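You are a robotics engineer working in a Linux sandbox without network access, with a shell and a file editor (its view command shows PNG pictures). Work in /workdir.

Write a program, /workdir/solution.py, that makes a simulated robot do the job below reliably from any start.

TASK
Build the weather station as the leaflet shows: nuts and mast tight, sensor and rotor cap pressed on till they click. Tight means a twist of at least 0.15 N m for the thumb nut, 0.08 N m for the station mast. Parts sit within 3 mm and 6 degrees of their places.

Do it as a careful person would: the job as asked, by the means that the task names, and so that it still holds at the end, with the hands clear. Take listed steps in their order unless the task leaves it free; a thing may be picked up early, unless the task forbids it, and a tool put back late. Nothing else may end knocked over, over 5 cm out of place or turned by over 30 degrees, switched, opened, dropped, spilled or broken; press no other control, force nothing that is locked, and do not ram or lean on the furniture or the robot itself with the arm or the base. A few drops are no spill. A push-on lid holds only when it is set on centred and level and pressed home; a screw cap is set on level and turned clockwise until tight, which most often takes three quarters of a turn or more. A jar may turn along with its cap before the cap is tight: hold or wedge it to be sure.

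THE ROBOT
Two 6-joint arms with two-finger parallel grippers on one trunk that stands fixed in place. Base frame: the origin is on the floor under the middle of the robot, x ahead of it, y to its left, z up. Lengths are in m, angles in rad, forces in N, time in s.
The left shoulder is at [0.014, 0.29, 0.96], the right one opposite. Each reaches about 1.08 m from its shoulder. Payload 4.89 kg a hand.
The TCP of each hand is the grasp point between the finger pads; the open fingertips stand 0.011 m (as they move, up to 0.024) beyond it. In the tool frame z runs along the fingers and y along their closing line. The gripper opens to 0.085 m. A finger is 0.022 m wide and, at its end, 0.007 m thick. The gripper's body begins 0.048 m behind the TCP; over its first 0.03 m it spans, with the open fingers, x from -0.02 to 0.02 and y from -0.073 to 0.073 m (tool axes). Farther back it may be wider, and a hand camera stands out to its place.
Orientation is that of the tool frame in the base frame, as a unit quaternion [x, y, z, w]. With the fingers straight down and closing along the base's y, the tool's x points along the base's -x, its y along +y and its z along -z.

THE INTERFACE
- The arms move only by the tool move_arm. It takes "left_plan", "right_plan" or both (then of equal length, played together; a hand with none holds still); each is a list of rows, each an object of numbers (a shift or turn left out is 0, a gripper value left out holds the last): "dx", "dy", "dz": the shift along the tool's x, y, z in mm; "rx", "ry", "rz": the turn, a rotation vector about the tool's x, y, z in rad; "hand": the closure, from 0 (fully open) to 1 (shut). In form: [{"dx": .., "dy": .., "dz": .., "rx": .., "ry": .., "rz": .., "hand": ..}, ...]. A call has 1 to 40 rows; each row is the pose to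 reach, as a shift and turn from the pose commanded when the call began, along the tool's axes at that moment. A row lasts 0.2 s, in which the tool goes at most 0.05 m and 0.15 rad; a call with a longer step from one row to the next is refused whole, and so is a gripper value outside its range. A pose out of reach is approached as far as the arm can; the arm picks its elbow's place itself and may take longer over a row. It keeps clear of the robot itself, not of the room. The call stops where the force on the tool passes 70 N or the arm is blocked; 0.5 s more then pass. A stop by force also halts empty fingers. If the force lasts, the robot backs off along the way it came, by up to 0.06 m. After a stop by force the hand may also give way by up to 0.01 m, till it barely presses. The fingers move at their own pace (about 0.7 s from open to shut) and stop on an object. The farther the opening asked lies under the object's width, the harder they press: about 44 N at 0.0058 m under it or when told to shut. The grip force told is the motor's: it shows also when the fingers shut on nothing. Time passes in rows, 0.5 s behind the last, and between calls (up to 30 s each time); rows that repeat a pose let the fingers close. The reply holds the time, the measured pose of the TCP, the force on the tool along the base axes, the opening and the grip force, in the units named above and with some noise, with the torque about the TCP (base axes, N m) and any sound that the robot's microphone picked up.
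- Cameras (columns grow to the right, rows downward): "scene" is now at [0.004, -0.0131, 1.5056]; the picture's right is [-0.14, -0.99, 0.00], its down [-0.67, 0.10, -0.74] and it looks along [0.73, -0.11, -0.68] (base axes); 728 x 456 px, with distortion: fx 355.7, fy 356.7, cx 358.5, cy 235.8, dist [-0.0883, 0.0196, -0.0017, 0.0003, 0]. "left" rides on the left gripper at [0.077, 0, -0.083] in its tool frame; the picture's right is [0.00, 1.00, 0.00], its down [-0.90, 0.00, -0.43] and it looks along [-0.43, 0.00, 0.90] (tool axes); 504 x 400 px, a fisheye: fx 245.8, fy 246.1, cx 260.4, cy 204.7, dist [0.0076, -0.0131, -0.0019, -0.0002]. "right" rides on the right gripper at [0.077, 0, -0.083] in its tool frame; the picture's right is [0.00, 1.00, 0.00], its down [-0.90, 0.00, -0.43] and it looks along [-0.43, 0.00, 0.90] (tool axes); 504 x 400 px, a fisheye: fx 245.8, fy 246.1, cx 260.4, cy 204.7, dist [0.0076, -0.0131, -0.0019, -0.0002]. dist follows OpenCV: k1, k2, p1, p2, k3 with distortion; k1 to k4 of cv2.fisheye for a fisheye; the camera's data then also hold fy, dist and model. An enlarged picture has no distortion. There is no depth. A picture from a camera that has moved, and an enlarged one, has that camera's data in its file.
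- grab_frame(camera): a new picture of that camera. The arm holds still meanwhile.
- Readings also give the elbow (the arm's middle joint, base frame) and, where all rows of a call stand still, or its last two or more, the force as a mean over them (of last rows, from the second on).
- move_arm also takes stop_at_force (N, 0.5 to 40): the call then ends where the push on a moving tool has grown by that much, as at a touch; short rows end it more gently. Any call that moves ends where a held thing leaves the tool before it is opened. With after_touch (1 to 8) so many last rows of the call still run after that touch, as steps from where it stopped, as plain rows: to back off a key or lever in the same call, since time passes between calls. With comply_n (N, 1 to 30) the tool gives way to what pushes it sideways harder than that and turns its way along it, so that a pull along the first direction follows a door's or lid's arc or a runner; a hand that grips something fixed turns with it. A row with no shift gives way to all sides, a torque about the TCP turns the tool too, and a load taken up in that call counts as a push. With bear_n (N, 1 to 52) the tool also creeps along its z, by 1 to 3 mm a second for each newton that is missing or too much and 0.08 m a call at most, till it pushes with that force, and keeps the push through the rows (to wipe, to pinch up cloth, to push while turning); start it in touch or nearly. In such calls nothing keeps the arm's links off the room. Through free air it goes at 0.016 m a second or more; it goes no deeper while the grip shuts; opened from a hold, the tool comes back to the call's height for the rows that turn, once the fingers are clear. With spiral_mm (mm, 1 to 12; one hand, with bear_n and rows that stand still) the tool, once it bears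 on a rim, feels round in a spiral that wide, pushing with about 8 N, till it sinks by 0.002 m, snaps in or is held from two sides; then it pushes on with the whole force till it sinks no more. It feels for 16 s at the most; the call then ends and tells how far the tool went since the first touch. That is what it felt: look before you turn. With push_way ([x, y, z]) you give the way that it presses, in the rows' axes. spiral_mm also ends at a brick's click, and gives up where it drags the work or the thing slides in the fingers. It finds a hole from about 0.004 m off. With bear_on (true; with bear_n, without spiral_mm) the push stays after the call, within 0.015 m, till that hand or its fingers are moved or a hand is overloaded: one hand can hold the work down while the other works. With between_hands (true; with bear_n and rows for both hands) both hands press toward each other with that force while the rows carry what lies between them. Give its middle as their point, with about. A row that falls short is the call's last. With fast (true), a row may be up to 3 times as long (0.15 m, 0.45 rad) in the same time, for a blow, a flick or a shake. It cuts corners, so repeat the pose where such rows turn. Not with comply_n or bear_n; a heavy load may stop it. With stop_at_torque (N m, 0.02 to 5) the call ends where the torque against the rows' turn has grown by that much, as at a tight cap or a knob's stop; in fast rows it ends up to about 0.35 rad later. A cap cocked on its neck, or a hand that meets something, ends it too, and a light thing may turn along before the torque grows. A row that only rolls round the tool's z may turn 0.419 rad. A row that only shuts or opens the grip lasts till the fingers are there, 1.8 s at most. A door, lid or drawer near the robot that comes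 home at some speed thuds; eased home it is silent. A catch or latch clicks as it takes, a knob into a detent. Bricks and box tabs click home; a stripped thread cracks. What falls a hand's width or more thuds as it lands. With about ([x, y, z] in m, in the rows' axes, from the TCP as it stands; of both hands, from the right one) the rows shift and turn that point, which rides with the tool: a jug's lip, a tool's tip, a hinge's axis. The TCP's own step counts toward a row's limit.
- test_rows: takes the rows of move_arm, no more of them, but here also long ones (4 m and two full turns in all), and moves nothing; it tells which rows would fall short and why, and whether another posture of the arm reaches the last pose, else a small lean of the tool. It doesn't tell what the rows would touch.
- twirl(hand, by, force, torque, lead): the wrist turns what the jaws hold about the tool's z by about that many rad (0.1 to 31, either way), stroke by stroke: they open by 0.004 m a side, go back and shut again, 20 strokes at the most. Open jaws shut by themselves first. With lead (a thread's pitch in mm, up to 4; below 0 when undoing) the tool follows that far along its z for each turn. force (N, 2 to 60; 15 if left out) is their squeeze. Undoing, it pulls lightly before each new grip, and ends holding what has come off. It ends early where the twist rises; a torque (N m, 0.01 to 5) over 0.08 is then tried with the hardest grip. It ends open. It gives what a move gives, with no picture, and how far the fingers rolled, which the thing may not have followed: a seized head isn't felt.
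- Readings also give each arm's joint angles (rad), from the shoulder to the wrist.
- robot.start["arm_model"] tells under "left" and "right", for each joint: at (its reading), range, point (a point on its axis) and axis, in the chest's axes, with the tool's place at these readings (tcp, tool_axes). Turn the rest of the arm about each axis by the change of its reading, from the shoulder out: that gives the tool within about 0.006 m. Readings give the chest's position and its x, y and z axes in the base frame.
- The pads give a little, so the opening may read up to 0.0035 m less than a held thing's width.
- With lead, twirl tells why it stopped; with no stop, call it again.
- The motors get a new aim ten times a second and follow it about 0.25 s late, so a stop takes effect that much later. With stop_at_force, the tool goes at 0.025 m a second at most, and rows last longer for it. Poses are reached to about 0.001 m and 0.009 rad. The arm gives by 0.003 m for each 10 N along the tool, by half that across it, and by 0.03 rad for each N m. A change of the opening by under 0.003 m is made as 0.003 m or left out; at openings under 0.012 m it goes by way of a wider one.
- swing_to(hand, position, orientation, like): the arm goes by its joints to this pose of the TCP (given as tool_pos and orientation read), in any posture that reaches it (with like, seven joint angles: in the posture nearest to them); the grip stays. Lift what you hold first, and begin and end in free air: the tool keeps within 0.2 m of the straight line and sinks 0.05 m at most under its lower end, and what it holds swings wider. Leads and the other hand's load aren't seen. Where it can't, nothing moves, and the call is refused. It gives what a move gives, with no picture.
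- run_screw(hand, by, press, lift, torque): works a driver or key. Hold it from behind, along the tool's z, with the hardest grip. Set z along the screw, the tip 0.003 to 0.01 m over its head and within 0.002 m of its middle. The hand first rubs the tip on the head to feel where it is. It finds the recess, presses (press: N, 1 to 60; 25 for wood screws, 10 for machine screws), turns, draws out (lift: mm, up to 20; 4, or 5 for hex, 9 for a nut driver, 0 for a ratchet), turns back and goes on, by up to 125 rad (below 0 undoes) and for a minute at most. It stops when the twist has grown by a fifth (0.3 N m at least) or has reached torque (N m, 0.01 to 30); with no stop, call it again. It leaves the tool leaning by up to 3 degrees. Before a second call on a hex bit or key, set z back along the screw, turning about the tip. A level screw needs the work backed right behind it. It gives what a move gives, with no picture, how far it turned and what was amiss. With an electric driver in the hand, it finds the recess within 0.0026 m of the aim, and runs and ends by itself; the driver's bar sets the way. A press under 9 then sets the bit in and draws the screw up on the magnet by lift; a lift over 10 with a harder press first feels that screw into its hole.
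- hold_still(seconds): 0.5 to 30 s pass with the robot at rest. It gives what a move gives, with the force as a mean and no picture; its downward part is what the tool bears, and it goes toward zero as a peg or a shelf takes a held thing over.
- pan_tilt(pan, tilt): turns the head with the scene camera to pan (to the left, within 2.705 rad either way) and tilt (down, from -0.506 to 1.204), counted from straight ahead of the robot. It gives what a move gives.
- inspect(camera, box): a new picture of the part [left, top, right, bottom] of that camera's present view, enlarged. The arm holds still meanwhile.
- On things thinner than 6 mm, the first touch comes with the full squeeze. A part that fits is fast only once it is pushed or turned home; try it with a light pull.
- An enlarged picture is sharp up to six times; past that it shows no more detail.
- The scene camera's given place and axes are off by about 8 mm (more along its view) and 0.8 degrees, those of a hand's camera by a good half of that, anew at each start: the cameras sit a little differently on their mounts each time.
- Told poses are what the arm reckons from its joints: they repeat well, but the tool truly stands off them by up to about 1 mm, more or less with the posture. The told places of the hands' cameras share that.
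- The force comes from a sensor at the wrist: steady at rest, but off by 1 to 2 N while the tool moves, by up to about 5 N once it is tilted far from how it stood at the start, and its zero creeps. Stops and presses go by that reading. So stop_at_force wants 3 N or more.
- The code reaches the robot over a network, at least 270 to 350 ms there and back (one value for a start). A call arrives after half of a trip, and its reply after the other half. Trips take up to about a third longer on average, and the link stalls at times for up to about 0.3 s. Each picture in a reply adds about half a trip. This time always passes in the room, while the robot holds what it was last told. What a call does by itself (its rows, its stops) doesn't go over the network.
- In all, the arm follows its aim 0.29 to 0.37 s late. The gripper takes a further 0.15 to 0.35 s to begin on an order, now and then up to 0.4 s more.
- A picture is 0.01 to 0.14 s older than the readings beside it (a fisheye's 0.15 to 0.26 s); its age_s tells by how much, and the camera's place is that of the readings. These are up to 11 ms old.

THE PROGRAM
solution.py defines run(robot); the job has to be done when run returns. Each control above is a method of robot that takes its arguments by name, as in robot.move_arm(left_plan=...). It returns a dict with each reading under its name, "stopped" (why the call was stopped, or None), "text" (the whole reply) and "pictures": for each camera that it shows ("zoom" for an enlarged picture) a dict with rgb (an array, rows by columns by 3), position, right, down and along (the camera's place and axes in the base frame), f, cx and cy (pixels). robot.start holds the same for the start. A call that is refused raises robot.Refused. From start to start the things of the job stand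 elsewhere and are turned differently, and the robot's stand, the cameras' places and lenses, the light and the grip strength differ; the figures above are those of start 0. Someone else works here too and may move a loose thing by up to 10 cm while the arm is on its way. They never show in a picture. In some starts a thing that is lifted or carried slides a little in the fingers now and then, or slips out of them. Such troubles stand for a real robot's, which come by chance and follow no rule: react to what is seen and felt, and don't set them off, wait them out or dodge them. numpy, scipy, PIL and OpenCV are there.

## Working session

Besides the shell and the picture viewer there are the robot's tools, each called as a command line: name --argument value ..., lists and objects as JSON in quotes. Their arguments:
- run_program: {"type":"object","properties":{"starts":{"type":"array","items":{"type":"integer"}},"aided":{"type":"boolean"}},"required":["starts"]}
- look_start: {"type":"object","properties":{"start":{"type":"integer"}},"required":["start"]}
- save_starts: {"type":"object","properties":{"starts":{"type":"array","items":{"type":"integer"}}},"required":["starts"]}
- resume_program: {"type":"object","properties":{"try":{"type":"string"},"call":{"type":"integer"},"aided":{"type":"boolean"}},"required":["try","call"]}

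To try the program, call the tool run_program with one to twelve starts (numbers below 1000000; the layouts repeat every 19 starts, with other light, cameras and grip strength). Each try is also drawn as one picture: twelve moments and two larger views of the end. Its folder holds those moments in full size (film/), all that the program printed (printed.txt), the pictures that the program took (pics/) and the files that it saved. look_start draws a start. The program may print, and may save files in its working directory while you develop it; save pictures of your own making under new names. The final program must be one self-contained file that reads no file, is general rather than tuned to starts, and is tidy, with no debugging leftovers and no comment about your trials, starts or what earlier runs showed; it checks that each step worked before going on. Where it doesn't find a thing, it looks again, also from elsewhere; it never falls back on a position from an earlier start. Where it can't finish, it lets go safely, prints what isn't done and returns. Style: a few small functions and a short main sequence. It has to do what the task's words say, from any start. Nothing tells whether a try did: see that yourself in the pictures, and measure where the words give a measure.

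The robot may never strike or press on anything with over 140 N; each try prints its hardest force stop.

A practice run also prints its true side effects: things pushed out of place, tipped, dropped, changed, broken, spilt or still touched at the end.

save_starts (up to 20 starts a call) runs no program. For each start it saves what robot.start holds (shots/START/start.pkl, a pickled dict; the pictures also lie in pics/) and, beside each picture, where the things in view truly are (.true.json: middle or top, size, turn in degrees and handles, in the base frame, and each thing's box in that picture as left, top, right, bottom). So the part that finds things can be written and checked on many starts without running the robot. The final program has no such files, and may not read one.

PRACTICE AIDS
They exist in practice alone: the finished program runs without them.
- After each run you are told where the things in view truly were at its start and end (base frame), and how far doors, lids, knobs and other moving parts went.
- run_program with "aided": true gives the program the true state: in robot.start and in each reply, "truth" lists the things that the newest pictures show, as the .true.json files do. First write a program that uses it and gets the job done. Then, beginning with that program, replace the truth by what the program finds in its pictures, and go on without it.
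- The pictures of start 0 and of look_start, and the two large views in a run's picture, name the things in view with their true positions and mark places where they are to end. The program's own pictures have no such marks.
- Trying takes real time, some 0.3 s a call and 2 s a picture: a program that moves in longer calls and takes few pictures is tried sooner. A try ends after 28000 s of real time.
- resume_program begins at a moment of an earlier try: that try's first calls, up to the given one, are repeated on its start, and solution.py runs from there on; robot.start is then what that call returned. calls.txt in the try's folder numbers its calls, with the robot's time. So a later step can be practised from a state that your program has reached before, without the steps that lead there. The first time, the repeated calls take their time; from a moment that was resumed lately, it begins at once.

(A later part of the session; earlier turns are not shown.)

```bash
cd /workdir && cat src/e_*.py src/f_*.py
```

```text
# ---------------------------------------------------------------- the arms

UPPER, FORE, OFFSET, WRIST, HAND = 425., 392., 134., 100., 242.
MOUNT = pose((77, 0, -83), (0, -.4435, 0)) @ spin(pi / 2)
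WIDEST, FAR = 85., 15.


class Mishap(Exception):
    """A step went wrong, and may be tried again."""


class Unfinished(Exception):
    """The job cannot be finished."""


def fingertip(opening):
    """How far the fingertips stand beyond the TCP."""
    return np.interp(opening, (12, 25, 40, 60, 85), (24.4, 24, 22.7, 19.1, 11))


def balls(r, xs, ys, zs):
    return np.pad(box(xs, ys, zs), ((0, 0), (0, 1)), constant_values=r)


def hand_spheres(width, play=0.):
    """Rows of x, y, z and radius that fill a hand which stands open by that play over a width."""
    y, tip = (width + play) / 2, fingertip(width)
    finger = np.vstack([
        balls(0, (-11, 11), (y, y + 7), [tip]),
        balls(3.5, (-7.5, 0, 7.5), [y + 3.5], (tip - 3.5, tip - 9)),
        balls(6.5, (-4.5, 4.5), [y + 6.5], (tip - 17, tip - 29)),
        balls(12, (-7, 7), [y + 12], [tip - 48]), balls(12, (-7, 7), [y + 23], [tip - 58]),
        balls(19, [0], [30 + .7 * y], [-58]), balls(19, [0], [46 + .3 * y], [-80])])
    return np.vstack([
        finger, finger * (1, -1, 1, 1), balls(10, (-9.5, 0, 9.5), (-12, 0, 12), [-57]),
        balls(20, [0], [0], [-75]), balls(38, [0], [0], (-116, -150, -185)),
        balls(24, (-42, 55, 87), (-8, 8), [-102])])


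def hand_things(T, opening):
    fingers = T @ spin(np.array([0, pi])) @ pose((0, opening / 2, fingertip(opening)))
    return [Thing('finger', fingers[0]), Thing('finger', fingers[1]), Thing('palm', T)]


def clearance(points, radii, things, floor=TABLE):
    """For each row of spheres: how far it stays from the things and the floor, up to FAR."""
    P, r = points.reshape(-1, 3), np.broadcast_to(radii, points.shape[:-1]).ravel()
    gap, low = P[:, 2] - r - floor, np.arange(len(P))
    for top, thing in sorted([(t.corners[:, 2].max(), t) for t in things], key=lambda e: -e[0]):
        low = low[P[low, 2] - r[low] < top + FAR]
        near = low[norm(P[low] - thing.middle, axis=1) - r[low] < thing.shape.radius + FAR]
        if len(near):
            gap[near] = np.minimum(gap[near], thing.distance(P[near]) - r[near])
    return gap.reshape(points.shape[:-1]).min(-1, initial=FAR)


class Arm:
    """One arm. Its grasp is the tool's pose in the frame of the thing that it holds."""

    def __init__(self, robot, name, scene):
        self.robot, self.name, self.scene, self.other = robot, name, scene, None
        self.side = 1 if name == 'left' else -1
        self.base = np.array([60., 420 * self.side, 960])
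        self.home = down((450, 560 * self.side, 1100), .3 * self.side)
        self.camera, self.lens = Camera(), robot.start['pictures'][name]
        self.held, self.grasp, self.hold, self.heard = None, None, 0., ''
        self.note(robot.start)

    def joints(self, T):
        """Base, shoulder, elbow, pitch, swing and roll; the elbow never quite straightens."""
        z = T[..., :3, 2]
        W = T[..., :3, 3] - HAND * z - self.base
        out = norm(W[..., :2], axis=-1).clip(OFFSET)
        base = np.arctan2(W[..., 1], W[..., 0]) + self.side * np.arcsin(OFFSET / out)
        radial = np.stack([np.cos(base), np.sin(base), 0 * base], -1)
        across = np.cross(UP, radial)
        link = unit(np.cross(z, across))
        a, h = ((W - WRIST * link) * radial).sum(-1), (W - WRIST * link)[..., 2]
        elbow = np.arccos(((a * a + h * h - UPPER ** 2 - FORE ** 2) / 2 / UPPER / FORE).clip(-1, .976))
        shoulder = np.arctan2(h, a) + np.arctan2(FORE * np.sin(elbow), UPPER + FORE * np.cos(elbow))
        pitch = np.arctan2(link[..., 2], (link * radial).sum(-1))
        roll = np.arctan2(-(link * T[..., :3, 1]).sum(-1), -(link * T[..., :3, 0]).sum(-1))
        return np.stack([base, shoulder, elbow, pitch, np.arcsin((z * across).sum(-1)), roll], -1)

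    def links(self, Q):
        """For rows of joint angles: the tool's poses, and points along the wrist and forearm."""
        base, shoulder, elbow, pitch, swing, roll = Q.T
        plane = pose(self.base) @ spin(base)
        upper, fore = (length * np.c_[np.cos(a), 0 * a, np.sin(a)]
                       for length, a in ((UPPER, shoulder), (FORE, shoulder - elbow)))
        inner = plane @ pose(upper + fore - OFFSET * self.side * LEFT, np.outer(-pitch, LEFT))
        outer = inner @ pose(WRIST * AHEAD, np.outer(swing, AHEAD)) @ pose(turn=pi * LEFT)
        forearm = carried(plane, np.stack([upper + fore, upper + .7 * fore], 1))
        points = np.concatenate([forearm, inner[:, None, :3, 3], outer[:, None, :3, 3]], 1)
        return outer @ pose(HAND * UP, np.outer(-roll, UP)), points

    def reaches(self, T):
        elbow, pitch, swing, roll = np.moveaxis(self.joints(T)[..., 2:], -1, 0)
        return ((.26 < elbow) & (elbow < 2.5) & (-1 < pitch) & (pitch < 1.5) & (abs(swing) < 1.1)
                & (abs(roll) < 2.8))

    def gaps(self, T, spheres, things, floor=TABLE):
        """For each pose, how far the arm and the spheres on its tool stay from the things."""
        points = np.concatenate([carried(T, spheres[:, :3]), self.links(self.joints(T))[1]], 1)
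        return clearance(points, np.r_[spheres[:, 3], 58, 50, 58, 58], things, floor)

    def spheres(self, opening=None):
        """The hand, and what it holds."""
        if not self.held:
            return hand_spheres(self.width, max((opening or 0) - self.width, 0))
        points = self.held.shape.points
        points = carried(inv(self.grasp), points[::len(points) // 150 + 1])
        return np.vstack([hand_spheres(self.width), np.c_[points, np.ones(len(points))]])

    def obstacles(self):
        other = self.other
        return self.scene.things() + hand_things(other.T, other.width) + [other.held] * bool(other.held)

    def way(self, knots):
        """Poses through the knots by the joints, three to a row of a move."""
        Q = self.joints(knots)

        def at(shares):
            return self.links(np.stack([np.interp(shares, range(len(Q)), q) for q in Q.T], 1))[0]
        shares = np.linspace(0, len(Q) - 1, 40)
        T = at(shares)
        D = inv(T[:-1]) @ T[1:]
        rows = np.r_[0, np.cumsum(np.maximum(norm(D[:, :3, 3], axis=1) / 40,
                                             norm(turn_of(D), axis=1) / .125))]
        return at(np.interp(np.linspace(0, rows[-1], 3 * int(rows[-1] + .99) + 1), rows, shares))

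    def route(self, goal, spheres):
        """Up, across at the least height that is free, and down."""
        things, ends = self.obstacles(), np.array([self.T, goal])
        least = np.minimum(self.gaps(ends, spheres, things), 4) - 4
        for height in np.arange(ends[:, 2, 3].min(), 1350, 25):
            up, over = (lifted(T, np.linspace(0, max(height - T[2, 3], 0), 8)) for T in ends)
            across = self.way(np.array([up[-1], over[-1]]))
            if self.gaps(across, spheres, things, self.scene.floor()).min() > 12:
                legs = self.way(up), self.way(over[::-1])
                if all(self.gaps(leg, spheres, things).min() > gap for leg, gap in zip(legs, least)):
                    return np.concatenate([legs[0][3::3], across[3::3], legs[1][3::3], [goal] * 2])
        raise Mishap('no free way')

    def note(self, reply):
        turn = Rotation.from_quat(reply[self.name + '_orientation']).as_rotvec()
        self.T = pose(1000 * np.array(reply[self.name + '_tool_pos']), turn)
        self.width = 1000 * reply[self.name + '_width']
        self.heard += str(reply.get('heard') or '')
        if self.held:
            self.held.T = self.T @ inv(self.grasp)
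            if self.width < self.hold - max(2.5, .2 * self.hold) or 'left the' in str(reply['stopped']):
                lost, self.held = self.held, None
                self.scene.upset.add(lost.kind)
                self.scene.last_seen[lost.kind] = lost.middle
                raise Mishap(f'the {lost.kind} slipped out')

    def call(self, control, **arguments):
        try:
            reply = getattr(self.robot, control)(**arguments)
        except self.robot.Refused as refusal:
            raise Mishap(str(refusal))
        self.note(reply)
        return reply

    def move(self, poses, opening=None, **options):
        """Plays the poses. Gives why the arm stopped short, if it did."""
        size = 40 if options else 24
        for start in range(0, len(poses), size):
            D = inv(self.T) @ np.array(poses[start:start + size])
            rows = [dict(zip(('dx', 'dy', 'dz', 'rx', 'ry', 'rz'), row))
                    for row in np.c_[D[:, :3, 3], turn_of(D)].tolist()]
            if opening is not None:
                rows[0]['hand'] = float(np.clip(1 - opening / WIDEST, 0, 1))
            if why := self.call('move_arm', **{self.name + '_plan': rows}, **options)['stopped']:
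                return why

    def go(self, goal, opening=None):
        """Moves round what is in the way. The other arm makes room, unless it offers something."""
        other = self.other
        if goal is not self.home and not other.held and norm(other.T - other.home) > 20:
            other.go(other.home)
        if why := self.move(self.route(goal, self.spheres(opening)), opening):
            raise Mishap(why)

    def line(self, goal, step=15.):
        """Goes straight to the goal, or as near to it as the arm reaches."""
        goal = self.links(self.joints(goal[None]))[0][0]
        D = inv(self.T) @ goal
        count = int(max(norm(D[:3, 3]) / step, norm(turn_of(D)) / .08)) + 1
        if why := self.move(between(self.T, goal, (np.arange(1, count + 3) / count).clip(0, 1))):
            raise Mishap(why)

    def touch(self, goal, slow=(0,), force=5.):
        """Goes straight to the goal or till it touches, creeping near these distances from it.

        Gives how far it stayed short.
        """
        whole = norm(goal[:3, 3] - self.T[:3, 3]) + 1e-6
        left = [whole]
        while left[-1] > 0:
            left.append(max(left[-1] - np.clip(abs(np.subtract(slow, left[-1])).min() - 3, 1, 5), 0))
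        self.move(between(self.T, goal, 1 - np.array(left[1:]) / whole), stop_at_force=force)
        return norm(goal[:3, 3] - self.T[:3, 3])

    def open(self, opening):
        self.held = None
        self.move([self.T], opening)

    def grip(self, thing, width):
        self.move([self.T], 0)
        if not -4 < self.width - width < 3:
            self.open(width + 10)
            raise Mishap(f'the {thing.kind} was not between the fingers')
        self.held, self.grasp, self.hold = thing, inv(thing.T) @ self.T, self.width

    def look(self, place, half):
        """An enlarged picture of what lies within that distance of a place."""
        centre = point(inv(self.T @ MOUNT), place)
        right = unit(np.cross(LEFT, centre))
        P = centre + half * box((-1, 0, 1), (-1, 0, 1), [0]) @ [right, np.cross(unit(centre), right), UP]
        angles = np.arctan2(norm(P[:, :2], axis=1, keepdims=True), P[:, 2:]) * unit(P[:, :2])
        pixels = self.lens['f'] * angles + (self.lens['cx'], self.lens['cy'])
        pixels = pixels.clip(0, self.lens['rgb'].shape[1::-1]).round().astype(int)
        reply = self.robot.inspect(camera=self.name, box=np.r_[pixels.min(0), pixels.max(0)].tolist())
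        near = hand_things(self.T, self.width)[:2]
        if self.other.held:
            near += hand_things(self.other.T, self.other.width)
        if self.held:
            near.append(Thing(self.held.kind, self.held.T))
        return View(reply['pictures']['zoom'], self.camera, near)

    def view(self, place, distance, half, slant=0., like=None):
        """Goes where the camera sees the place from that distance, at about that slant, and looks.

        The hand is turned about as it is in the pose like, if one is given.
        """
        spheres = self.spheres()
        x, z = (spheres[spheres[:, 2] > -20] - np.r_[MOUNT[:3, 3], 0]).T[[0, 2]]
        aside = min(.2, np.arctan2(-x, z).min() - half / distance + .1 * (not self.held))
        turns, slants, extra = box(np.arange(-pi, pi, pi / 12), np.arange(-.3, 1.1, .1), (0, 40, 90)).T
        T = down(place, turns, slants - aside) @ pose(
            np.outer(distance + extra, [np.sin(aside), 0, -np.cos(aside)]) - MOUNT[:3, 3])
        cost = 4 * abs(slants - slant) + extra / 50
        cost += .15 * abs(self.joints(T) - self.joints(self.T))[:, 5]
        if like is not None:
            cost += norm(T[:, :3, 1] - like[:3, 1], axis=1)
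        fine = np.flatnonzero(self.reaches(T))
        fine = fine[self.gaps(T[fine], spheres, self.scene.things(), self.scene.floor()) > 13]
        if not len(fine):
            raise Mishap('no view of that place')
        self.go(T[fine[cost[fine].argmin()]])
        return self.look(place, half)


# ---------------------------------------------------------------- planning

def site(centre, width, cost=0., turn=UPRIGHT):
    """A place to grip: the fingers close on that centre along the turned y axis."""
    return pose(centre) @ turn, width, cost


SITES = dict(
    foot=[site((0, 0, 48.5), 42.3, 5 * norm(turn), pose(turn=turn))
          for turn in box((0, -.13, .13), (0, .13), [0])],
    sensor=[site((0, 0, 17), 16), site((0, 0, 6), 16, 2), site((0, 0, 28), 12.9, 2),
            site((0, 0, 17), 34, 2, ROLLED)],
    spacer=[site((0, 0, 7.5), 15), site((0, 0, 11.5), 15, .6), site((0, 0, 8), 16, 2, ROLLED)],
    louvre=[site((x, 0, z), 53.9, abs(x) / 25 + z / 3) for x in (0, -20, 20, -42, 42) for z in (4.3, 7)],
    nut=[site((0, 0, 8), 26)],
    mast=[site((0, 0, 74), 5.6), site((0, 0, 38), 20, 1)],
    vane=[*[site((0, 0, 8), 19.8, abs(a), spin(a)) for a in (0, -.5, .5)],
          site((0, 0, 9), 17.5, 1, ROLLED), site((-24, 0, 9), 6.4, 1, ROLLED)],
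    collar=[site((0, 0, 8), 17.8), site((0, 0, 12.5), 17.8, .6), site((0, 0, 9), 18, 2, ROLLED)],
    hub=[site((0, 0, 7.5), 49.6, 0, spin(a)) for a in np.arange(8) * pi / 12],
    cup=[site((3.5, 0, 4), 11), site((43, -1.3, 4), 32, .5, ROLLED),
         site((43, -3.6, 4), 31.5, 3, ROLLED),
         *[site((43, 1, 4), 32, 2 * abs(a), pose(turn=a * LEFT) @ ROLLED) for a in (0, -.6, .6)]],
    cap=[site((0, 0, 4.8), 25.6)])
SITES['roof'] = SITES['louvre'] + [site((0, 0, 22.5), 6.2, 4, spin(a)) for a in (.8, 1.57, 2.3)]
# Where on the pad that centre may lie: how far to its side, and how far behind its tip.
PADS = (0, 2.5), (0, 5), (0, 8), (0, 12), (0, 17), (-7, 4), (7, 4)
PLAY, REACH = 10., 835.


@functools.cache
def grasps(kind):
    """The ways to hold a thing: the tool's poses in its frame, their widths and their costs."""
    found = []
    tilts = pose(turn=np.outer(np.arange(0, 2 * pi, pi / 12), LEFT))[:, None]
    for (frame, width, cost), (x, depth) in itertools.product(SITES[kind], PADS):
        G = frame @ tilts @ spin(np.array([0, pi][:1 + (TURNS[kind] < 3)]))
        G = (G @ pose((x, 0, depth - fingertip(width)))).reshape(-1, 4, 4)
        spheres = hand_spheres(width, PLAY)
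        gap = clearance(carried(G, spheres[:, :3]), spheres[:, 3], [Thing(kind, UPRIGHT)], -1e3)
        found += [(g, width, cost + 5 / depth + abs(x) / 14) for g in G[gap > 2]]
    return tuple(map(np.array, zip(*found)))


def efforts(arm, T, widths, things, steepest, play=PLAY, rise=35., askew=.28, margin=.4):
    """What it costs to come down to tool poses, a row of them to each width; inf where none can."""
    lean, slope = lean_of(T), abs(T[..., 2, 1])
    fine = (lean < steepest) & (slope < askew)
    fine[fine] = arm.reaches(T[fine]) & arm.reaches(lifted(T[fine], rise))
    cost = np.where(fine, 2 * lean + 4 * slope, np.inf)
    cost[fine] += .05 * arm.joints(T[fine])[:, 5] ** 2
    stages = [(0, 0)] + [(height, play) for height in (0, 7, 20, 40, 70, 110, 160)]
    for width, (height, more) in itertools.product(set(widths), stages):
        chosen = np.isfinite(cost) & (widths == width)[:, None]
        if chosen.any():
            gap = arm.gaps(lifted(T[chosen], height), hand_spheres(width, more), things)
            cost[chosen] += np.where(gap > margin + height / 80, 1 / gap.clip(.4, 7), np.inf)
    return cost


class Options:
    """For each way to hold a thing that has one of these poses: the best tool pose and its cost."""

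    def __init__(self, arm, kind, poses, things, steepest=1.1, wanted=True, play=PLAY, **limits):
        G, widths, own = grasps(kind)
        wanted = np.broadcast_to(wanted, len(G))
        costs = np.full((len(G), len(poses)), np.inf)
        costs[wanted] = efforts(arm, poses @ G[wanted, None], widths[wanted], things, steepest, play,
                                **limits)
        self.arm, self.G, self.widths, self.play = arm, G, widths, play
        self.costs, self.T = costs + own[:, None] / 2, poses[costs.argmin(1)] @ G
        self.cost = self.costs.min(1)
        self.possible = np.isfinite(self.cost)


def pick_options(arms, thing, play=PLAY):
    return [Options(arm, thing.kind, alike(thing.kind, thing.T), arm.scene.things(but=thing), play=play)
            for arm in arms]


def best_pair(picks, places):
    """Of options to pick and to place, arm by arm: the best pick, its place, and which grasp."""
    totals = [pick.cost + place.cost for pick, place in zip(picks, places)]
    k = np.argmin([total.min() for total in totals])
    return (picks[k], places[k], totals[k].argmin()) if np.isfinite(totals[k].min()) else None


def stretch(arms, places):
    """How far places lie beyond what all of these arms reach from above."""
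    return np.max([norm(places[..., :2] - arm.base[:2], axis=-1) - REACH for arm in arms], 0).clip(0)


def free_spots(arms, thing, count):
    """Places on the table with room for the thing, clear of the station, within easy reach."""
    scene = arms[0].scene
    places = box(np.arange(560, 1000, 15), np.arange(-600, 600, 15), [TABLE])
    room = np.min([other.distance(places + 5 * UP) for other in scene.things(but=thing)]
                  + [scene.inland(places) - 20, norm((places - scene.site)[:, :2], axis=1) - 115], 0)
    cost = ((thing.shape.radius + 35 - room).clip(0) / 10 + stretch(arms, places) / 50
            + norm(places - thing.middle, axis=1) / 500)
    cost[room < thing.shape.radius * .8 + 8] += 100
    spots = []
    for _ in range(count):
        spots.append(places[cost.argmin()])
        cost[norm(places - spots[-1], axis=1) < 50] = np.inf
    return spots


def resting_poses(arms, thing):
    """Yields, for free spots and for each way to lie: rows of like poses, one to each turn."""
    for spot, rest in itertools.product(free_spots(arms, thing, 5), RESTS[thing.kind]):
        yield np.array([alike(thing.kind, resting(thing.kind, rest, yaw, spot + UP).T)
                        for yaw in yaws(thing.kind, rest)[::2]])


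def plan_relay(thing, picks, users, uses):
    """How to set a thing down where its users reach it; if that can be done, ready for a use."""
    things, plans = users[0].scene.things(but=thing), []

    def options(poses, holds):
        return [Options(hold.arm, thing.kind, poses.reshape(-1, 4, 4), things, wanted=hold.possible)
                for hold in holds]

    def costs(poses, holds):
        return np.min([(new.costs + hold.cost[:, None]).min(0).reshape(len(poses), -1).min(1)
                       for new, hold in zip(options(poses, holds), holds)], 0)
    for poses in resting_poses(users, thing):
        total = costs(poses, picks) + (costs(poses, uses).clip(0, 100) if uses else 0)
        plans.append((total.min() + len(plans), poses[total.argmin()]))
        if total.min() < 100:
            break
    return best_pair(picks, options(min(plans, key=lambda plan: plan[0])[1], picks))


def plan_rake(arm, thing):
    """How to draw a part nearer and into the open: the tool's pose behind it, its opening, its shift."""
    things, out, plans = arm.scene.things(but=thing), thing.middle - arm.base, []
    bottom, top = np.sort(thing.corners[:, 2])[[0, -1]]
    opening = 45. if thing.shape.radius > 50 else 12.
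    for turn, tilt in itertools.product(np.linspace(-1.5, 1.5, 13), (0, .3, .5, .7, .9)):
        yaw = np.arctan2(out[1], out[0]) + turn
        way, slack = spin(yaw)[:3, 0], 4 + (top - bottom) * np.tan(tilt)
        behind = thing.middle + way * (((thing.corners - thing.middle) @ way).max() + slack)
        T = down(np.r_[behind[:2], bottom + 2], yaw, tilt) @ pose((-11, 0, -fingertip(opening)))
        T = T @ spin(np.array([0, pi]))
        cost = efforts(arm, T[None], np.array([opening]), things, 1, play=0)[0]
        if np.isfinite(cost.min()):
            T, shifts = T[cost.argmin()], np.outer(np.arange(10, 160, 10), -way)
            room = clearance(thing.corners + 15 * UP + shifts[:, None], 0, things)
            free = (clearance(thing.corners + 2 * UP + shifts[:, None], 0, things) > 1) & (
                arm.gaps(pose(shifts) @ T, hand_spheres(opening), things) > 0) & (
                arm.scene.inland(thing.middle + shifts) > thing.shape.radius + 30)
            cost = (cost.min() + stretch([arm], thing.middle + shifts) / 10 - room / 3
                    + abs(norm(shifts, axis=1) - 50) / 50)
            plans += [(c, T, opening, shift - slack * way)
                      for c, shift in zip(cost[np.cumprod(free) > 0], shifts)]
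    return min(plans, key=lambda plan: plan[0])[1:] if plans else None


def plan_handover(arms, thing, pick, place):
    """Two grasps that leave each other room, and where in the air the hands can meet with them."""
    pairs, G, widths = [], pick.G, pick.widths
    for j in [j for j in np.argsort(place.cost)[:8] if place.possible[j]]:
        taker = hand_things(G[j], widths[j] + PLAY)
        for width in set(widths[pick.possible]):
            givers = np.flatnonzero(pick.possible & (widths == width))
            spheres = hand_spheres(width, PLAY)
            gaps = clearance(carried(G[givers], spheres[:, :3]), spheres[:, 3], taker, -1e3)
            pairs += [(pick.cost[i] + place.cost[j] + 30 / gap, i, j)
                      for i, gap in zip(givers, gaps) if gap > 2.5]
    spots = np.array(free_spots(arms, thing, 8)) + 80 * UP
    for _, i, j in sorted(pairs)[:20]:
        mean, apart = unit(G[i, :3, 2] + G[j, :3, 2]), unit(G[j, :3, 2] - G[i, :3, 2])
        upright = np.eye(4)
        upright[:3, :3] = np.cross(apart, -mean), apart, -mean
        turns = spin(np.array([-.5, 0, .5]) + pi * (pick.arm.side < 0))[:, None]
        poses = (pose(spots) @ turns @ upright @ pose(-thing.shape.middle)).reshape(-1, 4, 4)
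        cost = sum(efforts(arm, (poses @ G[k] @ pose(back * UP))[None], widths[[k]],
                           arm.scene.things(but=thing), 1.3, rise=50, askew=1)[0]
                   for arm, k in ((pick.arm, i), (place.arm, j)) for back in (0, -45))
        if np.isfinite(cost.min()):
            return i, j, poses[cost.argmin()]


def plan_site(arms, foot):
    """A pose for the foot that both arms reach from above, and the parts that lie there."""
    scene = arms[0].scene
    if stretch(arms, foot.middle) == 0:
        return foot.T, []
    x, y, turn = box(np.arange(640, 880, 15), np.arange(-240, 240, 15), np.arange(-4, 4) * pi / 8).T
    poses = pose(np.c_[x, y, 0 * x + TABLE]) @ spin(turn + turn_of(foot.T)[2])
    bases = carried(poses, box(np.linspace(-80, 80, 7), np.linspace(-60, 60, 5), [5]))
    free = (scene.inland(bases).min(1) > 12) & (clearance(bases, 0, scene.fixtures, 0) > 12)
    poses, parts = poses[free], [thing for thing in scene.loose if thing is not foot]
    if not len(poses):
        return foot.T, []
    gaps = np.array([clearance(bases[free], 18, [part], 0) for part in parts])
    cost = ((gaps < 0).sum(0) + ((FAR - gaps) / 70).clip(0, .2).sum(0) + abs(turn[free]) / 3
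            + stretch(arms, poses[:, :3, 3]) / 8 + norm(poses[:, :3, 3] - foot.middle, axis=1) / 300)
    best = cost.argmin()
    return poses[best], [part for part, gap in zip(parts, gaps[:, best]) if gap < 0]
```

```bash
cd /workdir && cat src/g_*.py src/h_*.py
```

```text
# ---------------------------------------------------------------- looking round

def nearest(arms, place):
    return min(arms, key=lambda arm: norm(arm.base - place))


def observe(arms, place, distance=300., half=125., slant=0., like=None):
    """Looks at a place and brings the scene up to date with what shows there."""
    arm = nearest(arms, place)
    view = arm.view(place, distance, half, slant, like)
    arm.scene.forget(view)
    arm.scene.discover(view)
    return view


def calibrate(arm):
    """Learns how the camera sits on the hand, from views of a large part from all round."""
    large = [thing for thing in arm.scene.loose if thing.kind in ('foot', 'louvre', 'roof')]
    for thing in 2 * sorted(large, key=lambda thing: norm(thing.middle - arm.base))[:2]:
        others, arm.camera.error = arm.scene.things(but=thing), np.eye(4)
        views = [arm.view(thing.middle, distance + thing.shape.radius, thing.shape.radius + 20,
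                          slant, down(yaw=yaw + .3 * arm.side))
                 for distance, slant, yaw in ((330, 0, -1.6), (130, .5, -2.4), (130, .5, -.8),
                                              (130, .5, .8), (130, .5, 2.4), (330, 0, 1.6))]
        guides = [guide(thing, view, unexplained(view, others), others) for view in views]
        fit(thing, views, others, (8, 8, 3, .03, .03, .08), reaches=(4, 6, 4, 3, 3, 3),
            guides=guides, camera=arm.camera)
        if min(agreement(thing, [view], others)[0] for view in views) > .4:
            return
    raise Unfinished(f'the {arm.name} camera could not be calibrated')


def survey(arms):
    """Finds the table, the boards and the parts on it."""
    scene = arms[0].scene

    def pictures(places, distance, half):
        return [nearest(arms, place).view(place, distance, half) for place in places]

    def chart(views):
        scene.chart(views)
        for colour, view in itertools.product(('green', 'blue', 'white'), views[:3]):
            scene.discover(view, [colour])
    wide = pictures(box([850], (200, -150, -500), [TABLE]), 560, 270)
    chart(wide)
    tiles = []
    for arm, ys in zip(arms[::-1], ((-720, -460, -200), (60, 320))):
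        calibrate(arm)
        tiles += pictures([np.array([x, y, TABLE]) for k, y in enumerate(ys)
                           for x in (700, 960)[::(-1) ** k]], 420, 165)
    chart(wide + tiles)
    for view in tiles:
        scene.discover(view)
    scene.last_seen['mast'] = scene.fixtures[1].middle
    find(arms, 'mast')


def examine(arms, thing):
    """Looks closely at where a thing was seen. Gives what is there now, and the views of it."""
    scene, place = arms[0].scene, thing.middle
    top = observe(arms, place)
    there = [t for t in scene.loose if t.kind == thing.kind and norm(t.middle - place) < 130]
    if not there:
        return None, []
    thing, arm = min(there, key=lambda t: norm(t.middle - place)), nearest(arms, place)
    radius, slant = thing.shape.radius, np.arccos(unit(top.eye - thing.middle)[2]) + .5
    views = [top, arm.view(thing.middle, 160 + radius, radius + 25, slant, arm.T)]
    return scene.locate(thing, views), views


def search(arms, kind):
    """Looks over the table bit by bit, and yields before each look."""
    scene = arms[0].scene
    focus = scene.last_seen.get(kind, np.array([800., -150, TABLE]))
    for shift, slant, yaw in ((0, 0, 0), (100, .45, 1.5), (50, .45, -1.5)):
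        places = box(np.arange(680, 1200, 200) - shift / 2, np.arange(-900, 700, 200) + shift, [TABLE])
        for place in sorted(places[scene.inland(places) > 0], key=lambda p: norm(p - focus)):
            yield
            with contextlib.suppress(Mishap):
                observe(arms, place, 380, 150, slant, down(yaw=yaw) if slant else None)
        scene.upset.add(kind)
    yield


def find(arms, kind):
    """A loose part of that kind, with close views of it; one that lies on the station comes first."""
    scene = arms[0].scene

    def urgency(thing):
        away = 0 if scene.site is None else norm((thing.middle - scene.site)[:2])
        return min(thing.credit, .9) - away / 2000 + (away < 75)
    for _ in search(arms, kind):
        for thing in sorted([t for t in scene.loose if t.kind == kind], key=urgency, reverse=True):
            if thing in scene.loose:
                scene.last_seen[kind] = thing.middle
                found, views = examine(arms, thing)
                if found and found.kind == kind:
                    return found, views
    raise Unfinished(f'no {kind} is to be found')


# ---------------------------------------------------------------- handling parts

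def take(pick, k, thing, views):
    """Grips the thing in the k-th way, after a last look from just above it, and lifts it."""
    arm, scene, width = pick.arm, pick.arm.scene, pick.widths[k]
    grasp = pick.G[k]
    thing.T = pick.T[k] @ inv(grasp)
    arm.go(lifted(pick.T[k], 35), width + pick.play)
    view = arm.look(thing.middle, thing.shape.radius + 25)
    scene.forget(view)
    if thing not in scene.loose:
        raise Mishap(f'the {thing.kind} is no longer there')
    views = [old for old in views if old.camera is arm.camera] + [view]
    settle(thing, views, scene.things(), (1, 1, 1, .001, .001, .01))
    arm.line(lifted(thing.T @ grasp, 25))
    if arm.touch(thing.T @ grasp) > 3:
        raise Mishap(f'the fingers met something beside the {thing.kind}')
    scene.loose.remove(thing)
    arm.grip(thing, width)
    arm.line(lifted(arm.T, 25), 10)


def check_grasp(arm, *spreads):
    """Looks at how the held part sits between the fingers. Gives that picture."""
    view = arm.look(arm.held.middle - 8 * UP, max(arm.held.shape.radius + 12, 42))
    part = view.near[-1]
    spreads = spreads or ((.15, .5, 2.5, .004, .015, .02), (2, .5, 3, .01, .15, .03))
    if settle(part, [view], [], *spreads, frame=arm.T @ pose(15 * UP)) > .25:
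        arm.grasp, arm.held.T = inv(part.T) @ arm.T, part.T
    return view


def let_go(arm, rise=35.):
    arm.open(min(arm.width + 8, WIDEST))
    arm.line(lifted(arm.T, rise))


def set_down(arm, T):
    """Sets the held thing on the table at about that pose of its own."""
    thing = arm.held
    arm.go(lifted(T @ arm.grasp, 30))
    check_grasp(arm)
    goal = T @ arm.grasp
    arm.line(lifted(goal, 15))
    arm.touch(lifted(goal, -6), slow=(3, 6))
    arm.scene.loose.append(thing)
    let_go(arm)


def rake(arm, thing, T, opening, shift):
    arm.go(lifted(T, 30), opening)
    if arm.touch(T) < 3:
        arm.touch(pose(shift) @ T, slow=(norm(shift) - 10,), force=8)
        thing.T = pose((arm.T - T)[:3, 3] * (.9, .9, 0)) @ thing.T
    arm.line(lifted(arm.T, 30))


def relay(arms, thing, views, users, uses=()):
    """Moves a part to where it is easier to take, or else a neighbour that hems it in."""
    scene, arm = arms[0].scene, nearest(arms, thing.middle)
    for play in (PLAY, PLAY / 2):
        if plan := plan_relay(thing, pick_options(arms, thing, play), users, uses):
            pick, place, k = plan
            take(pick, k, thing, views)
            return set_down(pick.arm, place.T[k] @ inv(place.G[k]))
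    near = [t for t in scene.loose if t is not thing and t.distance(thing.corners).min() < 25]
    if near and uses is not None:
        other, views = examine(arms, min(near, key=lambda t: t.distance(thing.corners).min()))
        return other and relay(arms, other, views, [arm], None)
    if not (plan := plan_rake(arm, thing)):
        raise Mishap(f'the {thing.kind} lies where it cannot be taken')
    rake(arm, thing, *plan)


def hand_over(giver, taker, meeting, grasp, width):
    thing = giver.held
    giver.go(meeting @ giver.grasp)
    check_grasp(giver, (.3, .3, .5, .02, .05, .02), (2, .5, 3, .1, .2, .1))
    taker.go(thing.T @ grasp @ pose(-40 * UP), width + PLAY)
    seen = Thing(thing.kind, thing.T)
    view = taker.look(thing.middle, thing.shape.radius + 15)
    if settle(seen, [view], [], (1, 1, 1, .02, .02, .02), (2, 2, 2, .1, .1, .1)) < .25:
        seen.T = thing.T
    taker.line(seen.T @ grasp @ pose(-25 * UP))
    try:
        if taker.touch(seen.T @ grasp) > 3:
            raise Mishap(f'the fingers missed the offered {thing.kind}')
        taker.grip(seen, width)
    except Mishap:
        taker.line(taker.T @ pose(-45 * UP))
        raise
    seen.credit = thing.credit
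    giver.open(giver.width + PLAY)
    giver.line(giver.T @ pose(-45 * UP))
    giver.go(giver.home)
    check_grasp(taker, (1.5, .5, 1.5, .004, .06, .004))


def put_aside(arm):
    """Sets down whatever the hand holds, so that it can be taken anew."""
    thing = arm.held
    for poses in resting_poses([arm], thing):
        poses = poses.reshape(-1, 4, 4)
        cost = efforts(arm, (poses @ arm.grasp)[None], np.array([arm.width]), arm.scene.things(), 1.1)
        if np.isfinite(cost.min()):
            return set_down(arm, poses[cost.argmin()])
    arm.go(down(free_spots([arm], thing, 1)[0] + 100 * UP))
    arm.touch(lifted(arm.T, -100))
    arm.scene.upset.add(thing.kind)
    arm.scene.last_seen[thing.kind] = thing.middle
    let_go(arm)


def persist(arms, action, *arguments, tries=8):
    """Does a step. After a mishap it frees the hands, looks at the station and tries again."""
    scene = arms[0].scene
    for attempt in range(tries):
        try:
            for arm in arms:
                if arm.held:
                    put_aside(arm)
            if attempt and scene.station:
                place = scene.site + 50 * UP
                view = nearest(arms, place).view(place, 380, 190)
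                scene.refind_station(view)
                scene.forget(view)
                scene.discover(view)
            return action(arms, *arguments)
        except Mishap as mishap:
            reason = str(mishap)
            print(f'Trying again: {reason}.')
    raise Unfinished(reason)


# ---------------------------------------------------------------- the job

# A part goes on its host at an offset. It meets its pin so high over its seat (entry), stays proud by
# so much till it is pressed or screwed home, or is left to slide down the last bit by itself.
Step = collections.namedtuple('Step', 'kind host offset entry proud slide', defaults=(0, 0))


def on_rods(kind, height, **rest):
    return [Step(kind, 'foot', pose((x, 0, height)), 125 - height, **rest) for x in (-ROD_X, ROD_X)]


STEPS = [
    Step('sensor', 'foot', pose(50 * UP), 8, proud=1.3),
    *on_rods('spacer', 50, slide=8), Step('louvre', 'foot', pose(55 * UP), 59),
    *on_rods('spacer', 69, slide=6), Step('louvre', 'foot', pose(74 * UP), 40),
    *on_rods('spacer', 88, slide=6), Step('roof', 'foot', pose(93 * UP), 21),
    *on_rods('nut', 107, proud=5.4),
    Step('mast', 'roof', pose(14 * UP), 12, proud=4),
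    Step('vane', 'mast', pose(51.5 * UP), 69.5),
    Step('collar', 'mast', pose(69 * UP), 52, slide=6),
    Step('hub', 'mast', pose(87 * UP), 34),
    *[Step('cup', 'hub', third @ pose((SOCKET_X, 0, 15.6)), 13) for third in THIRDS],
    Step('cap', 'hub', pose(26 * UP), 8, proud=1.5)]


def host_of(scene, step):
    return next(thing for thing in scene.station if thing.kind == step.host)


def seat_of(scene, step):
    return host_of(scene, step).T @ step.offset


def hover_of(step):
    """How high over its seat a part is clear of its pin."""
    return step.entry + (22 if step.kind in ('louvre', 'roof') else 12)


def seat_limits(step):
    """How far the tool may lean as it sets the part on, and the room that it needs."""
    steepest = .06 if step.kind in ('nut', 'mast') else .8
    return steepest, dict(play=8, rise=hover_of(step) - step.slide, askew=.06)


def seat_poses(scene, step):
    return alike(step.kind, lifted(seat_of(scene, step), step.slide))


def label_side(foot, view):
    """The foot's pose with its lettering toward -y, as the leaflet shows it."""
    green = view.colours()['green']
    strip = box(np.arange(-50, 50), np.arange(-54, -34), [14])

    def plain(T):
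        return cv2.remap(green, np.float32(view.project(carried(T, strip)))[None], None, 0).mean()
    return min(alike('foot', foot.T), key=plain)


def stand_foot(arms):
    """Stands the foot where both hands reach it from above, and makes it the station."""
    scene = arms[0].scene
    for _ in range(4):
        foot, views = find(arms, 'foot')
        T, in_the_way = plan_site(arms, foot)
        scene.site = T[:3, 3]
        if norm(T - foot.T) < 25:
            break
        for thing in in_the_way:
            thing, views = examine(arms, thing)
            if thing:
                relay(arms, thing, views, [nearest(arms, thing.middle)])
        if not in_the_way:
            picks = pick_options(arms, foot)
            places = [Options(arm, 'foot', alike('foot', lifted(T, 1)), scene.things(but=foot), .5)
                      for arm in arms]
            if not (plan := best_pair(picks, places)):
                break
            take(plan[0], plan[2], foot, views)
            set_down(plan[0].arm, plan[1].T[plan[2]] @ inv(plan[1].G[plan[2]]))
    else:
        foot, views = find(arms, 'foot')
    foot.T, scene.site = label_side(foot, views[0]), foot.T[:3, 3]
    scene.loose.remove(foot)
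    scene.station.append(foot)


def bring(arms, step):
    """Gets the step's part into a hand that can set it on its seat. Gives that arm.

    Gives none if the part is found to sit there already.
    """
    scene, (steepest, limits) = arms[0].scene, seat_limits(step)
    for _ in range(4):
        thing, views = find(arms, step.kind)
        if norm(thing.middle - Thing(step.kind, seat_of(scene, step)).middle) < step.proud + 3:
            scene.loose.remove(thing)
            return None
        picks = pick_options(arms, thing)
        places = [Options(arm, step.kind, seat_poses(scene, step), scene.things(but=thing),
                          steepest, **limits) for arm in arms]
        if plan := best_pair(picks, places):
            take(plan[0], plan[2], thing, views)
            return plan[0].arm
        for pick, place in zip(picks, places[::-1]):
            if TURNS[step.kind] < 3 and (plan := plan_handover(arms, thing, pick, place)):
                give, keep, meeting = plan
                take(pick, give, thing, views)
                hand_over(pick.arm, place.arm, meeting, place.G[keep], place.widths[keep])
                return place.arm
        users = [place.arm for place in places if place.possible.any()] or arms
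        relay(arms, thing, views, arms if step.kind == 'cup' else [nearest(users, thing.middle)], places)
    raise Mishap(f'the {step.kind} could not be brought to its seat')


def seat_goal(arm, step, like):
    """The tool's pose that has the held part on its seat; one near the present one, if like."""
    T = seat_poses(arm.scene, step) @ arm.grasp
    steepest, limits = seat_limits(step)
    cost = efforts(arm, T[None], np.array([arm.width]), arm.scene.things(), steepest + .1,
                   margin=-2, **limits)[0]
    cost += like * norm(turn_of(inv(arm.T) @ T), axis=1)
    if not np.isfinite(cost.min()):
        raise Mishap(f'the {step.kind} sits badly in the fingers')
    return T[cost.argmin()]


def lower(arm, step, goal):
    """Lowers the held part onto its pin, feeling round for the hole where it is stopped."""
    entry = step.entry - step.slide
    arm.line(lifted(goal, entry + 4))
    end = 0 if step.slide else step.proud - 3
    for _ in range(3):
        arm.touch(lifted(arm.T, goal[2, 3] + end - arm.T[2, 3]), slow=(3, entry - end))
        if arm.T[2, 3] - goal[2, 3] < step.proud + 2:
            return True
        arm.move([arm.T] * 3, bear_n=9, spiral_mm=3, push_way=(-arm.T[2, :3]).tolist())
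    return arm.T[2, 3] - goal[2, 3] < step.proud + 1


def is_seated(arm, part):
    """Whether the part shows on its seat. Its pose is set to what the picture shows."""
    view, seat = arm.look(part.middle, part.shape.radius + 25), part.T
    share = settle(part, [view], arm.scene.station, (.3, .3, 2, .002, .002, .02))
    return share > .25 and norm(part.T[:3, 3] - seat[:3, 3]) < 3


def mount(arms, step):
    """Brings a part and sets it on its seat. Gives the arm that did so."""
    scene, host = arms[0].scene, host_of(arms[0].scene, step)
    arm = bring(arms, step)
    for attempt in range(3 if arm else 0):
        pin = lifted(seat_of(scene, step), step.entry)[:3, 3]
        top = arm.view(pin, 210, 65, 0, seat_goal(arm, step, .05))
        if scene.sight(host, [top]) < .3:
            raise Mishap(f'the {host.kind} is not where it was')
        arm.go(lifted(seat_goal(arm, step, .3), hover_of(step) - step.slide))
        scene.sight(host, [top, check_grasp(arm)])
        arm.heard, before = '', arm.T
        if lower(arm, step, seat_goal(arm, step, 5)):
            break
        arm.line(lifted(arm.T, before[2, 3] - arm.T[2, 3]), 8)
    else:
        if arm:
            raise Mishap(f'the {step.kind} does not go on')
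    part = Thing(step.kind, lifted(seat_of(scene, step), step.proud))
    if arm:
        part.T[:2, 3] = arm.held.T[:2, 3]
        let_go(arm, hover_of(step) + 25)
        if not is_seated(arm, part):
            scene.upset.add(step.kind)
            scene.last_seen[step.kind] = part.middle
            raise Mishap(f'the {step.kind} is not on its seat')
    scene.station.append(part)


def upright_grip(arms, part, centre, width, tilts=(0,), depth=5., sweep=(0,)):
    """The arm and tool pose best suited to grip a part of the station at that height on its axis."""
    turns, tilts = box(np.arange(0, 2 * pi, pi / 12), tilts, [0]).T[:2]
    T = down(point(part.T, centre * UP), turns, tilts) @ pose((depth - fingertip(width)) * UP)
    axis, found = pose(part.T[:3, 3]), []
    for arm in arms:
        cost = sum(efforts(arm, (axis @ spin(a) @ inv(axis) @ T)[None], np.array([width]),
                           arm.scene.things(but=part), .7, play=PLAY * (width > 0))[0] for a in sweep)
        cost += .1 * norm(turn_of(inv(arm.T) @ T), axis=1) + norm(arm.T[:3, 3] - part.middle) / 500
        found.append((cost.min(), arm, T[cost.argmin()]))
    cost, arm, T = min(found, key=lambda entry: entry[0])
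    if not np.isfinite(cost):
        raise Mishap(f'the {part.kind} is out of reach')
    return arm, T


def press_home(arms, part):
    """Presses on the part's top with shut fingers, harder and harder, till it clicks."""
    if not any('snap' in arm.heard for arm in arms):
        arm, T = upright_grip(arms, part, part.shape.corners[:, 2].max(), 0, depth=0)
        arm.go(lifted(T, 15), 0)
        arm.touch(lifted(T, -5), slow=(5,))
        for force in (15, 30, 50):
            if 'snap' not in arm.heard:
                arm.move([arm.T] * 8, bear_n=force)
        arm.line(lifted(T, 50))
        if 'snap' not in arm.heard:
            raise Mishap(f'the {part.kind} did not click')


def screw_down(arms, part):
    """Twirls the nut or the mast down its thread till the twist rises."""
    frame, width, _ = SITES[part.kind][0]
    arm, T = upright_grip(arms, part, frame[2, 3], width, depth=5 if part.kind == 'nut' else 12)
    arm.go(lifted(T, 20), width + PLAY)
    arm.touch(T)
    for _ in range(5):
        why = arm.call('twirl', hand=arm.name, by=20, lead=1, torque=.22)['stopped']
        if why:
            break
    part.T = lifted(part.T, arm.T[2, 3] - T[2, 3])
    let_go(arm, 60)
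    if not ('torque asked' in str(why) or part.kind == 'mast' and 'too hard' in str(why)):
        raise Mishap(f'the {part.kind} is not tight: {why}')


def tighten(arms, mast):
    """The spindle is too thin to pass on much twist, so the mast's body gets the last turn."""
    frame, width, _ = SITES['mast'][1]
    arm, T = upright_grip(arms, mast, frame[2, 3], width, (-.55, .55), 12, (0, -.3, -.6))
    arm.go(lifted(T, 20), width + PLAY)
    arm.touch(T)
    arm.move([arm.T], 0)
    axis = pose(mast.T[:3, 3])
    why = arm.move(axis @ spin(np.linspace(-.015, -.6, 40)) @ inv(axis) @ arm.T, stop_at_torque=.15)
    let_go(arm)
    if 'torque' not in str(why):
        raise Mishap('the mast is not yet tight')


FINISH = dict(sensor=[press_home], nut=[screw_down], mast=[screw_down, tighten], cap=[press_home])


def run(robot):
    scene = Scene()
    arms = left, right = [Arm(robot, name, scene) for name in ('left', 'right')]
    left.other, right.other = right, left
    try:
        persist(arms, survey, tries=3)
        persist(arms, stand_foot)
        for step in STEPS:
            for arm in arms:
                arm.heard = ''
            persist(arms, mount, step)
            for finish in FINISH.get(step.kind, ()):
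                persist(arms, finish, scene.station[-1], tries=4)
            scene.station[-1].T[2, 3] = seat_of(scene, step)[2, 3]
        print('The weather station is built.')
    except Unfinished as reason:
        left_over = ', '.join(step.kind for step in STEPS[max(len(scene.station) - 1, 0):])
        print(f'Not finished: {reason}. Not yet put on: {left_over}.')
    for arm in arms:
        with contextlib.suppress(Mishap):
            if arm.held:
                put_aside(arm)
            arm.go(arm.home)
```

```bash
cd /workdir && cat dev.py ed.py f.sh lib.py; ls runs runs/020_start76 | head -60
```

```text
# ================= development footer (never part of the final program)
import pickle as _pickle, time as _time, traceback as _tb
class _D: log=None; n=0; t=0.; views=0; depth=0; arms=None; scene=None; hook=None
def _say(*a):
    print(f'{_D.n:4d} {_D.t:6.1f} {_time.process_time():5.1f} '+'  '*_D.depth+' '.join(map(str,a)),file=_D.log,flush=True)
def _s(x):
    if isinstance(x,Thing): return f'{x.kind}({x.T[0,3]:.1f},{x.T[1,3]:.1f},{x.T[2,3]-740:.1f} up{x.T[2,2]:.2f}'+(f' c{x.credit:.2f})' if hasattr(x,'credit') else ')')
    if isinstance(x,Arm): return x.name
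    if isinstance(x,View): return f'v{getattr(x,"n","?")}'
    if isinstance(x,Step): return f'{x.kind}#{[s is x for s in STEPS].index(True)+1}'
    if isinstance(x,Options): return f'{x.arm.name}:{x.possible.sum()}'
    if isinstance(x,np.ndarray):
        if x.shape==(4,4): return f'[{x[0,3]:.1f},{x[1,3]:.1f},{x[2,3]-740:.1f} lean{lean_of(x):.2f}]'
        return str(x.round(1).tolist()) if x.size<7 else f'arr{x.shape}'
    if isinstance(x,(list,tuple)):
        if x and isinstance(x[0],Arm) and len(x)==2 and isinstance(x[1],Arm): return ''
        return '('+' '.join(map(_s,x[:8]))+')'
    if isinstance(x,(float,np.floating)): return f'{x:.2f}'
    if isinstance(x,(Scene,dict)): return ''
    return getattr(x,'__name__',None) or str(x)
def _trace(owner,name,enter=True):
    f=owner[name] if isinstance(owner,dict) else getattr(owner,name)
    @functools.wraps(f)
    def g(*a,**k):
        head=name+' '+' '.join(map(_s,a))
        if enter: _say('>',head)
        if _D.hook: _D.hook(name,a,k)
        _D.depth+=enter
        try: r=f(*a,**k)
        except (Mishap,Unfinished) as e:
            _D.depth-=enter; _say('!',name,repr(e)); raise
        _D.depth-=enter
        if r is not None or not enter: _say('<' if enter else '=',name if enter else head,'->',_s(r))
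        return r
    if isinstance(owner,dict): owner[name]=g
    else: setattr(owner,name,g)
for _n in 'survey calibrate stand_foot mount bring find examine take relay hand_over set_down put_aside lower press_home screw_down tighten check_grasp'.split():
    if _n in globals(): _trace(globals(),_n)
for _n in 'is_seated plan_site plan_relay plan_handover plan_rake best_pair'.split():
    if _n in globals(): _trace(globals(),_n,False)
for _k,_v in FINISH.items(): FINISH[_k]=[globals()[_f.__name__] for _f in _v]
_trace(Arm,'touch',False)
_settle=settle
def settle(thing,views,others,*a,**k):
    T=thing.T; m=thing.middle; r=_settle(thing,views,others,*a,**k)
    _say('  settle',_s(thing),_s(views),'moved',_s(thing.middle-m),'turn',(turn_of(thing.T@inv(T))*100).round(1).tolist(),f'share {r:.2f}')
    if _D.hook: _D.hook('settled',(thing,views,others,T),{})
    return r
def _changes(name):
    f=getattr(Scene,name)
    def g(self,*a,**k):
        old=list(self.loose); r=f(self,*a,**k)
        d=['+'+_s(t) for t in self.loose if t not in old]+['-'+_s(t) for t in old if t not in self.loose]
        if d: _say(' ',name,' '.join(d))
        if _D.hook: _D.hook(name,(self,*a),k)
        return r
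    setattr(Scene,name,g)
for _n in ('discover','forget','locate'): _changes(_n)
_route=Arm.route
def _route2(self,goal,spheres):
    try: return _route(self,goal,spheres)
    except Mishap:
        _say('NO ROUTE',self.name,_s(self.T),_s(goal),self.joints(np.array([self.T,goal])).round(2).tolist())
        _pickle.dump((self.name,self.T,goal,spheres,[(t.kind,t.T) for t in self.obstacles()]),open('noroute.pkl','wb')); raise
Arm.route=_route2
_look=Arm.look
def _look2(self,*a,**k):
    v=_look(self,*a,**k); v.n=_D.n; return v
Arm.look=_look2
_init=Arm.__init__
def _init2(self,*a):
    _init(self,*a); _D.arms=((_D.arms or [])+[self])[-2:]; _D.scene=self.scene
Arm.__init__=_init2
class _Recorder:
    def __init__(s,robot,rec):
        s.r,s.start,s.Refused,s.rec=robot,robot.start,robot.Refused,rec
        if rec: _pickle.dump(('start',{},robot.start),rec); rec.flush()
    def __getattr__(s,k):
        def f(**kw):
            try: r=getattr(s.r,k)(**kw)
            except s.Refused as e:
                _say('REFUSED',k,e)
                if s.rec: _pickle.dump((k,kw,str(e)),s.rec); s.rec.flush()
                raise
            _D.n+=1; _D.t=r.get('t',_D.t)
            if s.rec:
                q=dict(r); q['pictures']={c:{**p,'rgb':cv2.imencode('.png',p['rgb'])[1]} for c,p in (r.get('pictures') or {}).items()}
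                _pickle.dump((k,kw,q),s.rec); s.rec.flush()
            extra=[l for l in r.get('text','').split('\n') if l and not l.startswith(('t:','left_','right_','chest','head','left joints','right joints','pictures'))]
            side='left' if 'left_plan' in kw or kw.get('hand')=='left' else 'right'
            opts={a:b for a,b in kw.items() if not a.endswith('plan') and a!='push_way'}
            if k!='inspect' and (extra or opts):
                _say(f'  [{k} {side} {opts}] z={r[side+"_tool_pos"][2]*1000-740:.1f} w={r[side+"_width"]*1000:.1f} F={r[side+"_ft_force"]}',' | '.join(extra).replace("the force on the tool changed by as much as was asked; the commanded pose now lies on the row's line, as far along as the tool got",'force')[:400])
            return r
        return f
_run=run
def run(robot,log='log.txt',rec='rec.pkl'):
    _D.log=open(log,'w'); _D.n=_D.depth=0
    try: _run(_Recorder(robot,rec and open(rec,'wb')))
    except Exception:
        _say(_tb.format_exc()); print(_tb.format_exc()[-600:])
    _say('END',' '.join(map(_s,_D.scene.station))); print(f'calls {_D.n} t {_D.t:.0f} cpu {_time.process_time():.0f}')
import glob,re
def path(p): return glob.glob(f'/workdir/src/{p}_*.py')[0] if len(p)==1 else p
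def rep(p,a,b,n=1):
    p=path(p); s=open(p).read(); assert s.count(a)>=1,(p,a); assert n==0 or s.count(a)==n,(p,a,s.count(a)); open(p,'w').write(s.replace(a,b))
def fn(p,name,new):
    "replace a function or method"
    p=path(p); s=open(p).read(); m=re.search(rf'^( *)(def|class) {name}\b.*\n((\1 +.*|\s*)\n)*',s+'\n',re.M); assert m,name
    old=m.group(0).rstrip('\n'); assert old in s; open(p,'w').write(s.replace(old,new.strip('\n')))
grep -v "examine\|locate\|move_arm.*force': 5.0}.*\] \(stopped in row [0-9]* (.* hand): force\)\?$\|> find\|< find\|check_grasp\|best_pair\|bring\|allow a turn" $1 | cut -c1-5,13-17,19-${2:-190} | sed 's/   */ /g'
import glob as _g
for _f in sorted(_g.glob('/workdir/src/[a-z]_*.py')): exec(compile(open(_f).read(),_f,'exec'))
def draw(view,things,others=None,sc=1,im=None,col=(0,255,0)):
    im=cv2.resize(np.uint8(view.rgb),None,fx=sc,fy=sc) if im is None else im
    for t in things:
        P,S=view.edges(t,things if others is None else others)
        for a,b in zip((view.project(carried(t.T,P-S*.3))+.5)*sc-.5,(view.project(carried(t.T,P+S*.3))+.5)*sc-.5):
            cv2.line(im,tuple(np.round(a*16).astype(int)),tuple(np.round(b*16).astype(int)),col,1,cv2.LINE_AA,4)
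    return im
def sheet(ims,f='/workdir/tmp/a.png',cols=4):
    ims=list(ims)+[ims[0]*0]*(-len(ims)%cols); cv2.imwrite(f,np.vstack([np.hstack(ims[k:k+cols]) for k in range(0,len(ims),cols)])[:,:,::-1])
PAL=dict(table=(70,50,40),wood=(200,150,90),grass=(60,110,20),green=(0,170,120),blue=(60,120,255),white=(255,255,255),grey=(170,0,200),yellow=(255,230,0),orange=(255,120,0),red=(255,0,0))
def classes(view):
    ev=view.colours(); return np.uint8(sum(np.maximum(ev[k],0)[...,None]*np.array(c) for k,c in PAL.items()))
runs:
002_start0
003_start0
004_start1
004_start2
004_start3
004_start4
004_start5
004_start6
004_start7
004_start8
004_start9
005_start0
005_start10
005_start11
005_start12
005_start13
005_start14
005_start15
005_start16
005_start17
005_start18
006_start0
007_start0
008_start0
009_start0
010_start19
010_start38
011_start19
012_start19
013_start19
014_start19
015_start19
016_start21
017_start20
017_start22
017_start23
017_start24
017_start25
017_start26
017_start27
017_start28
017_start29
017_start30
017_start31
017_start32
018_start33
018_start34
018_start35
018_start36
018_start37
018_start57
019_start76
019_start78
019_start80
019_start85
019_start91
020_start76
020_start80
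020_start91
```

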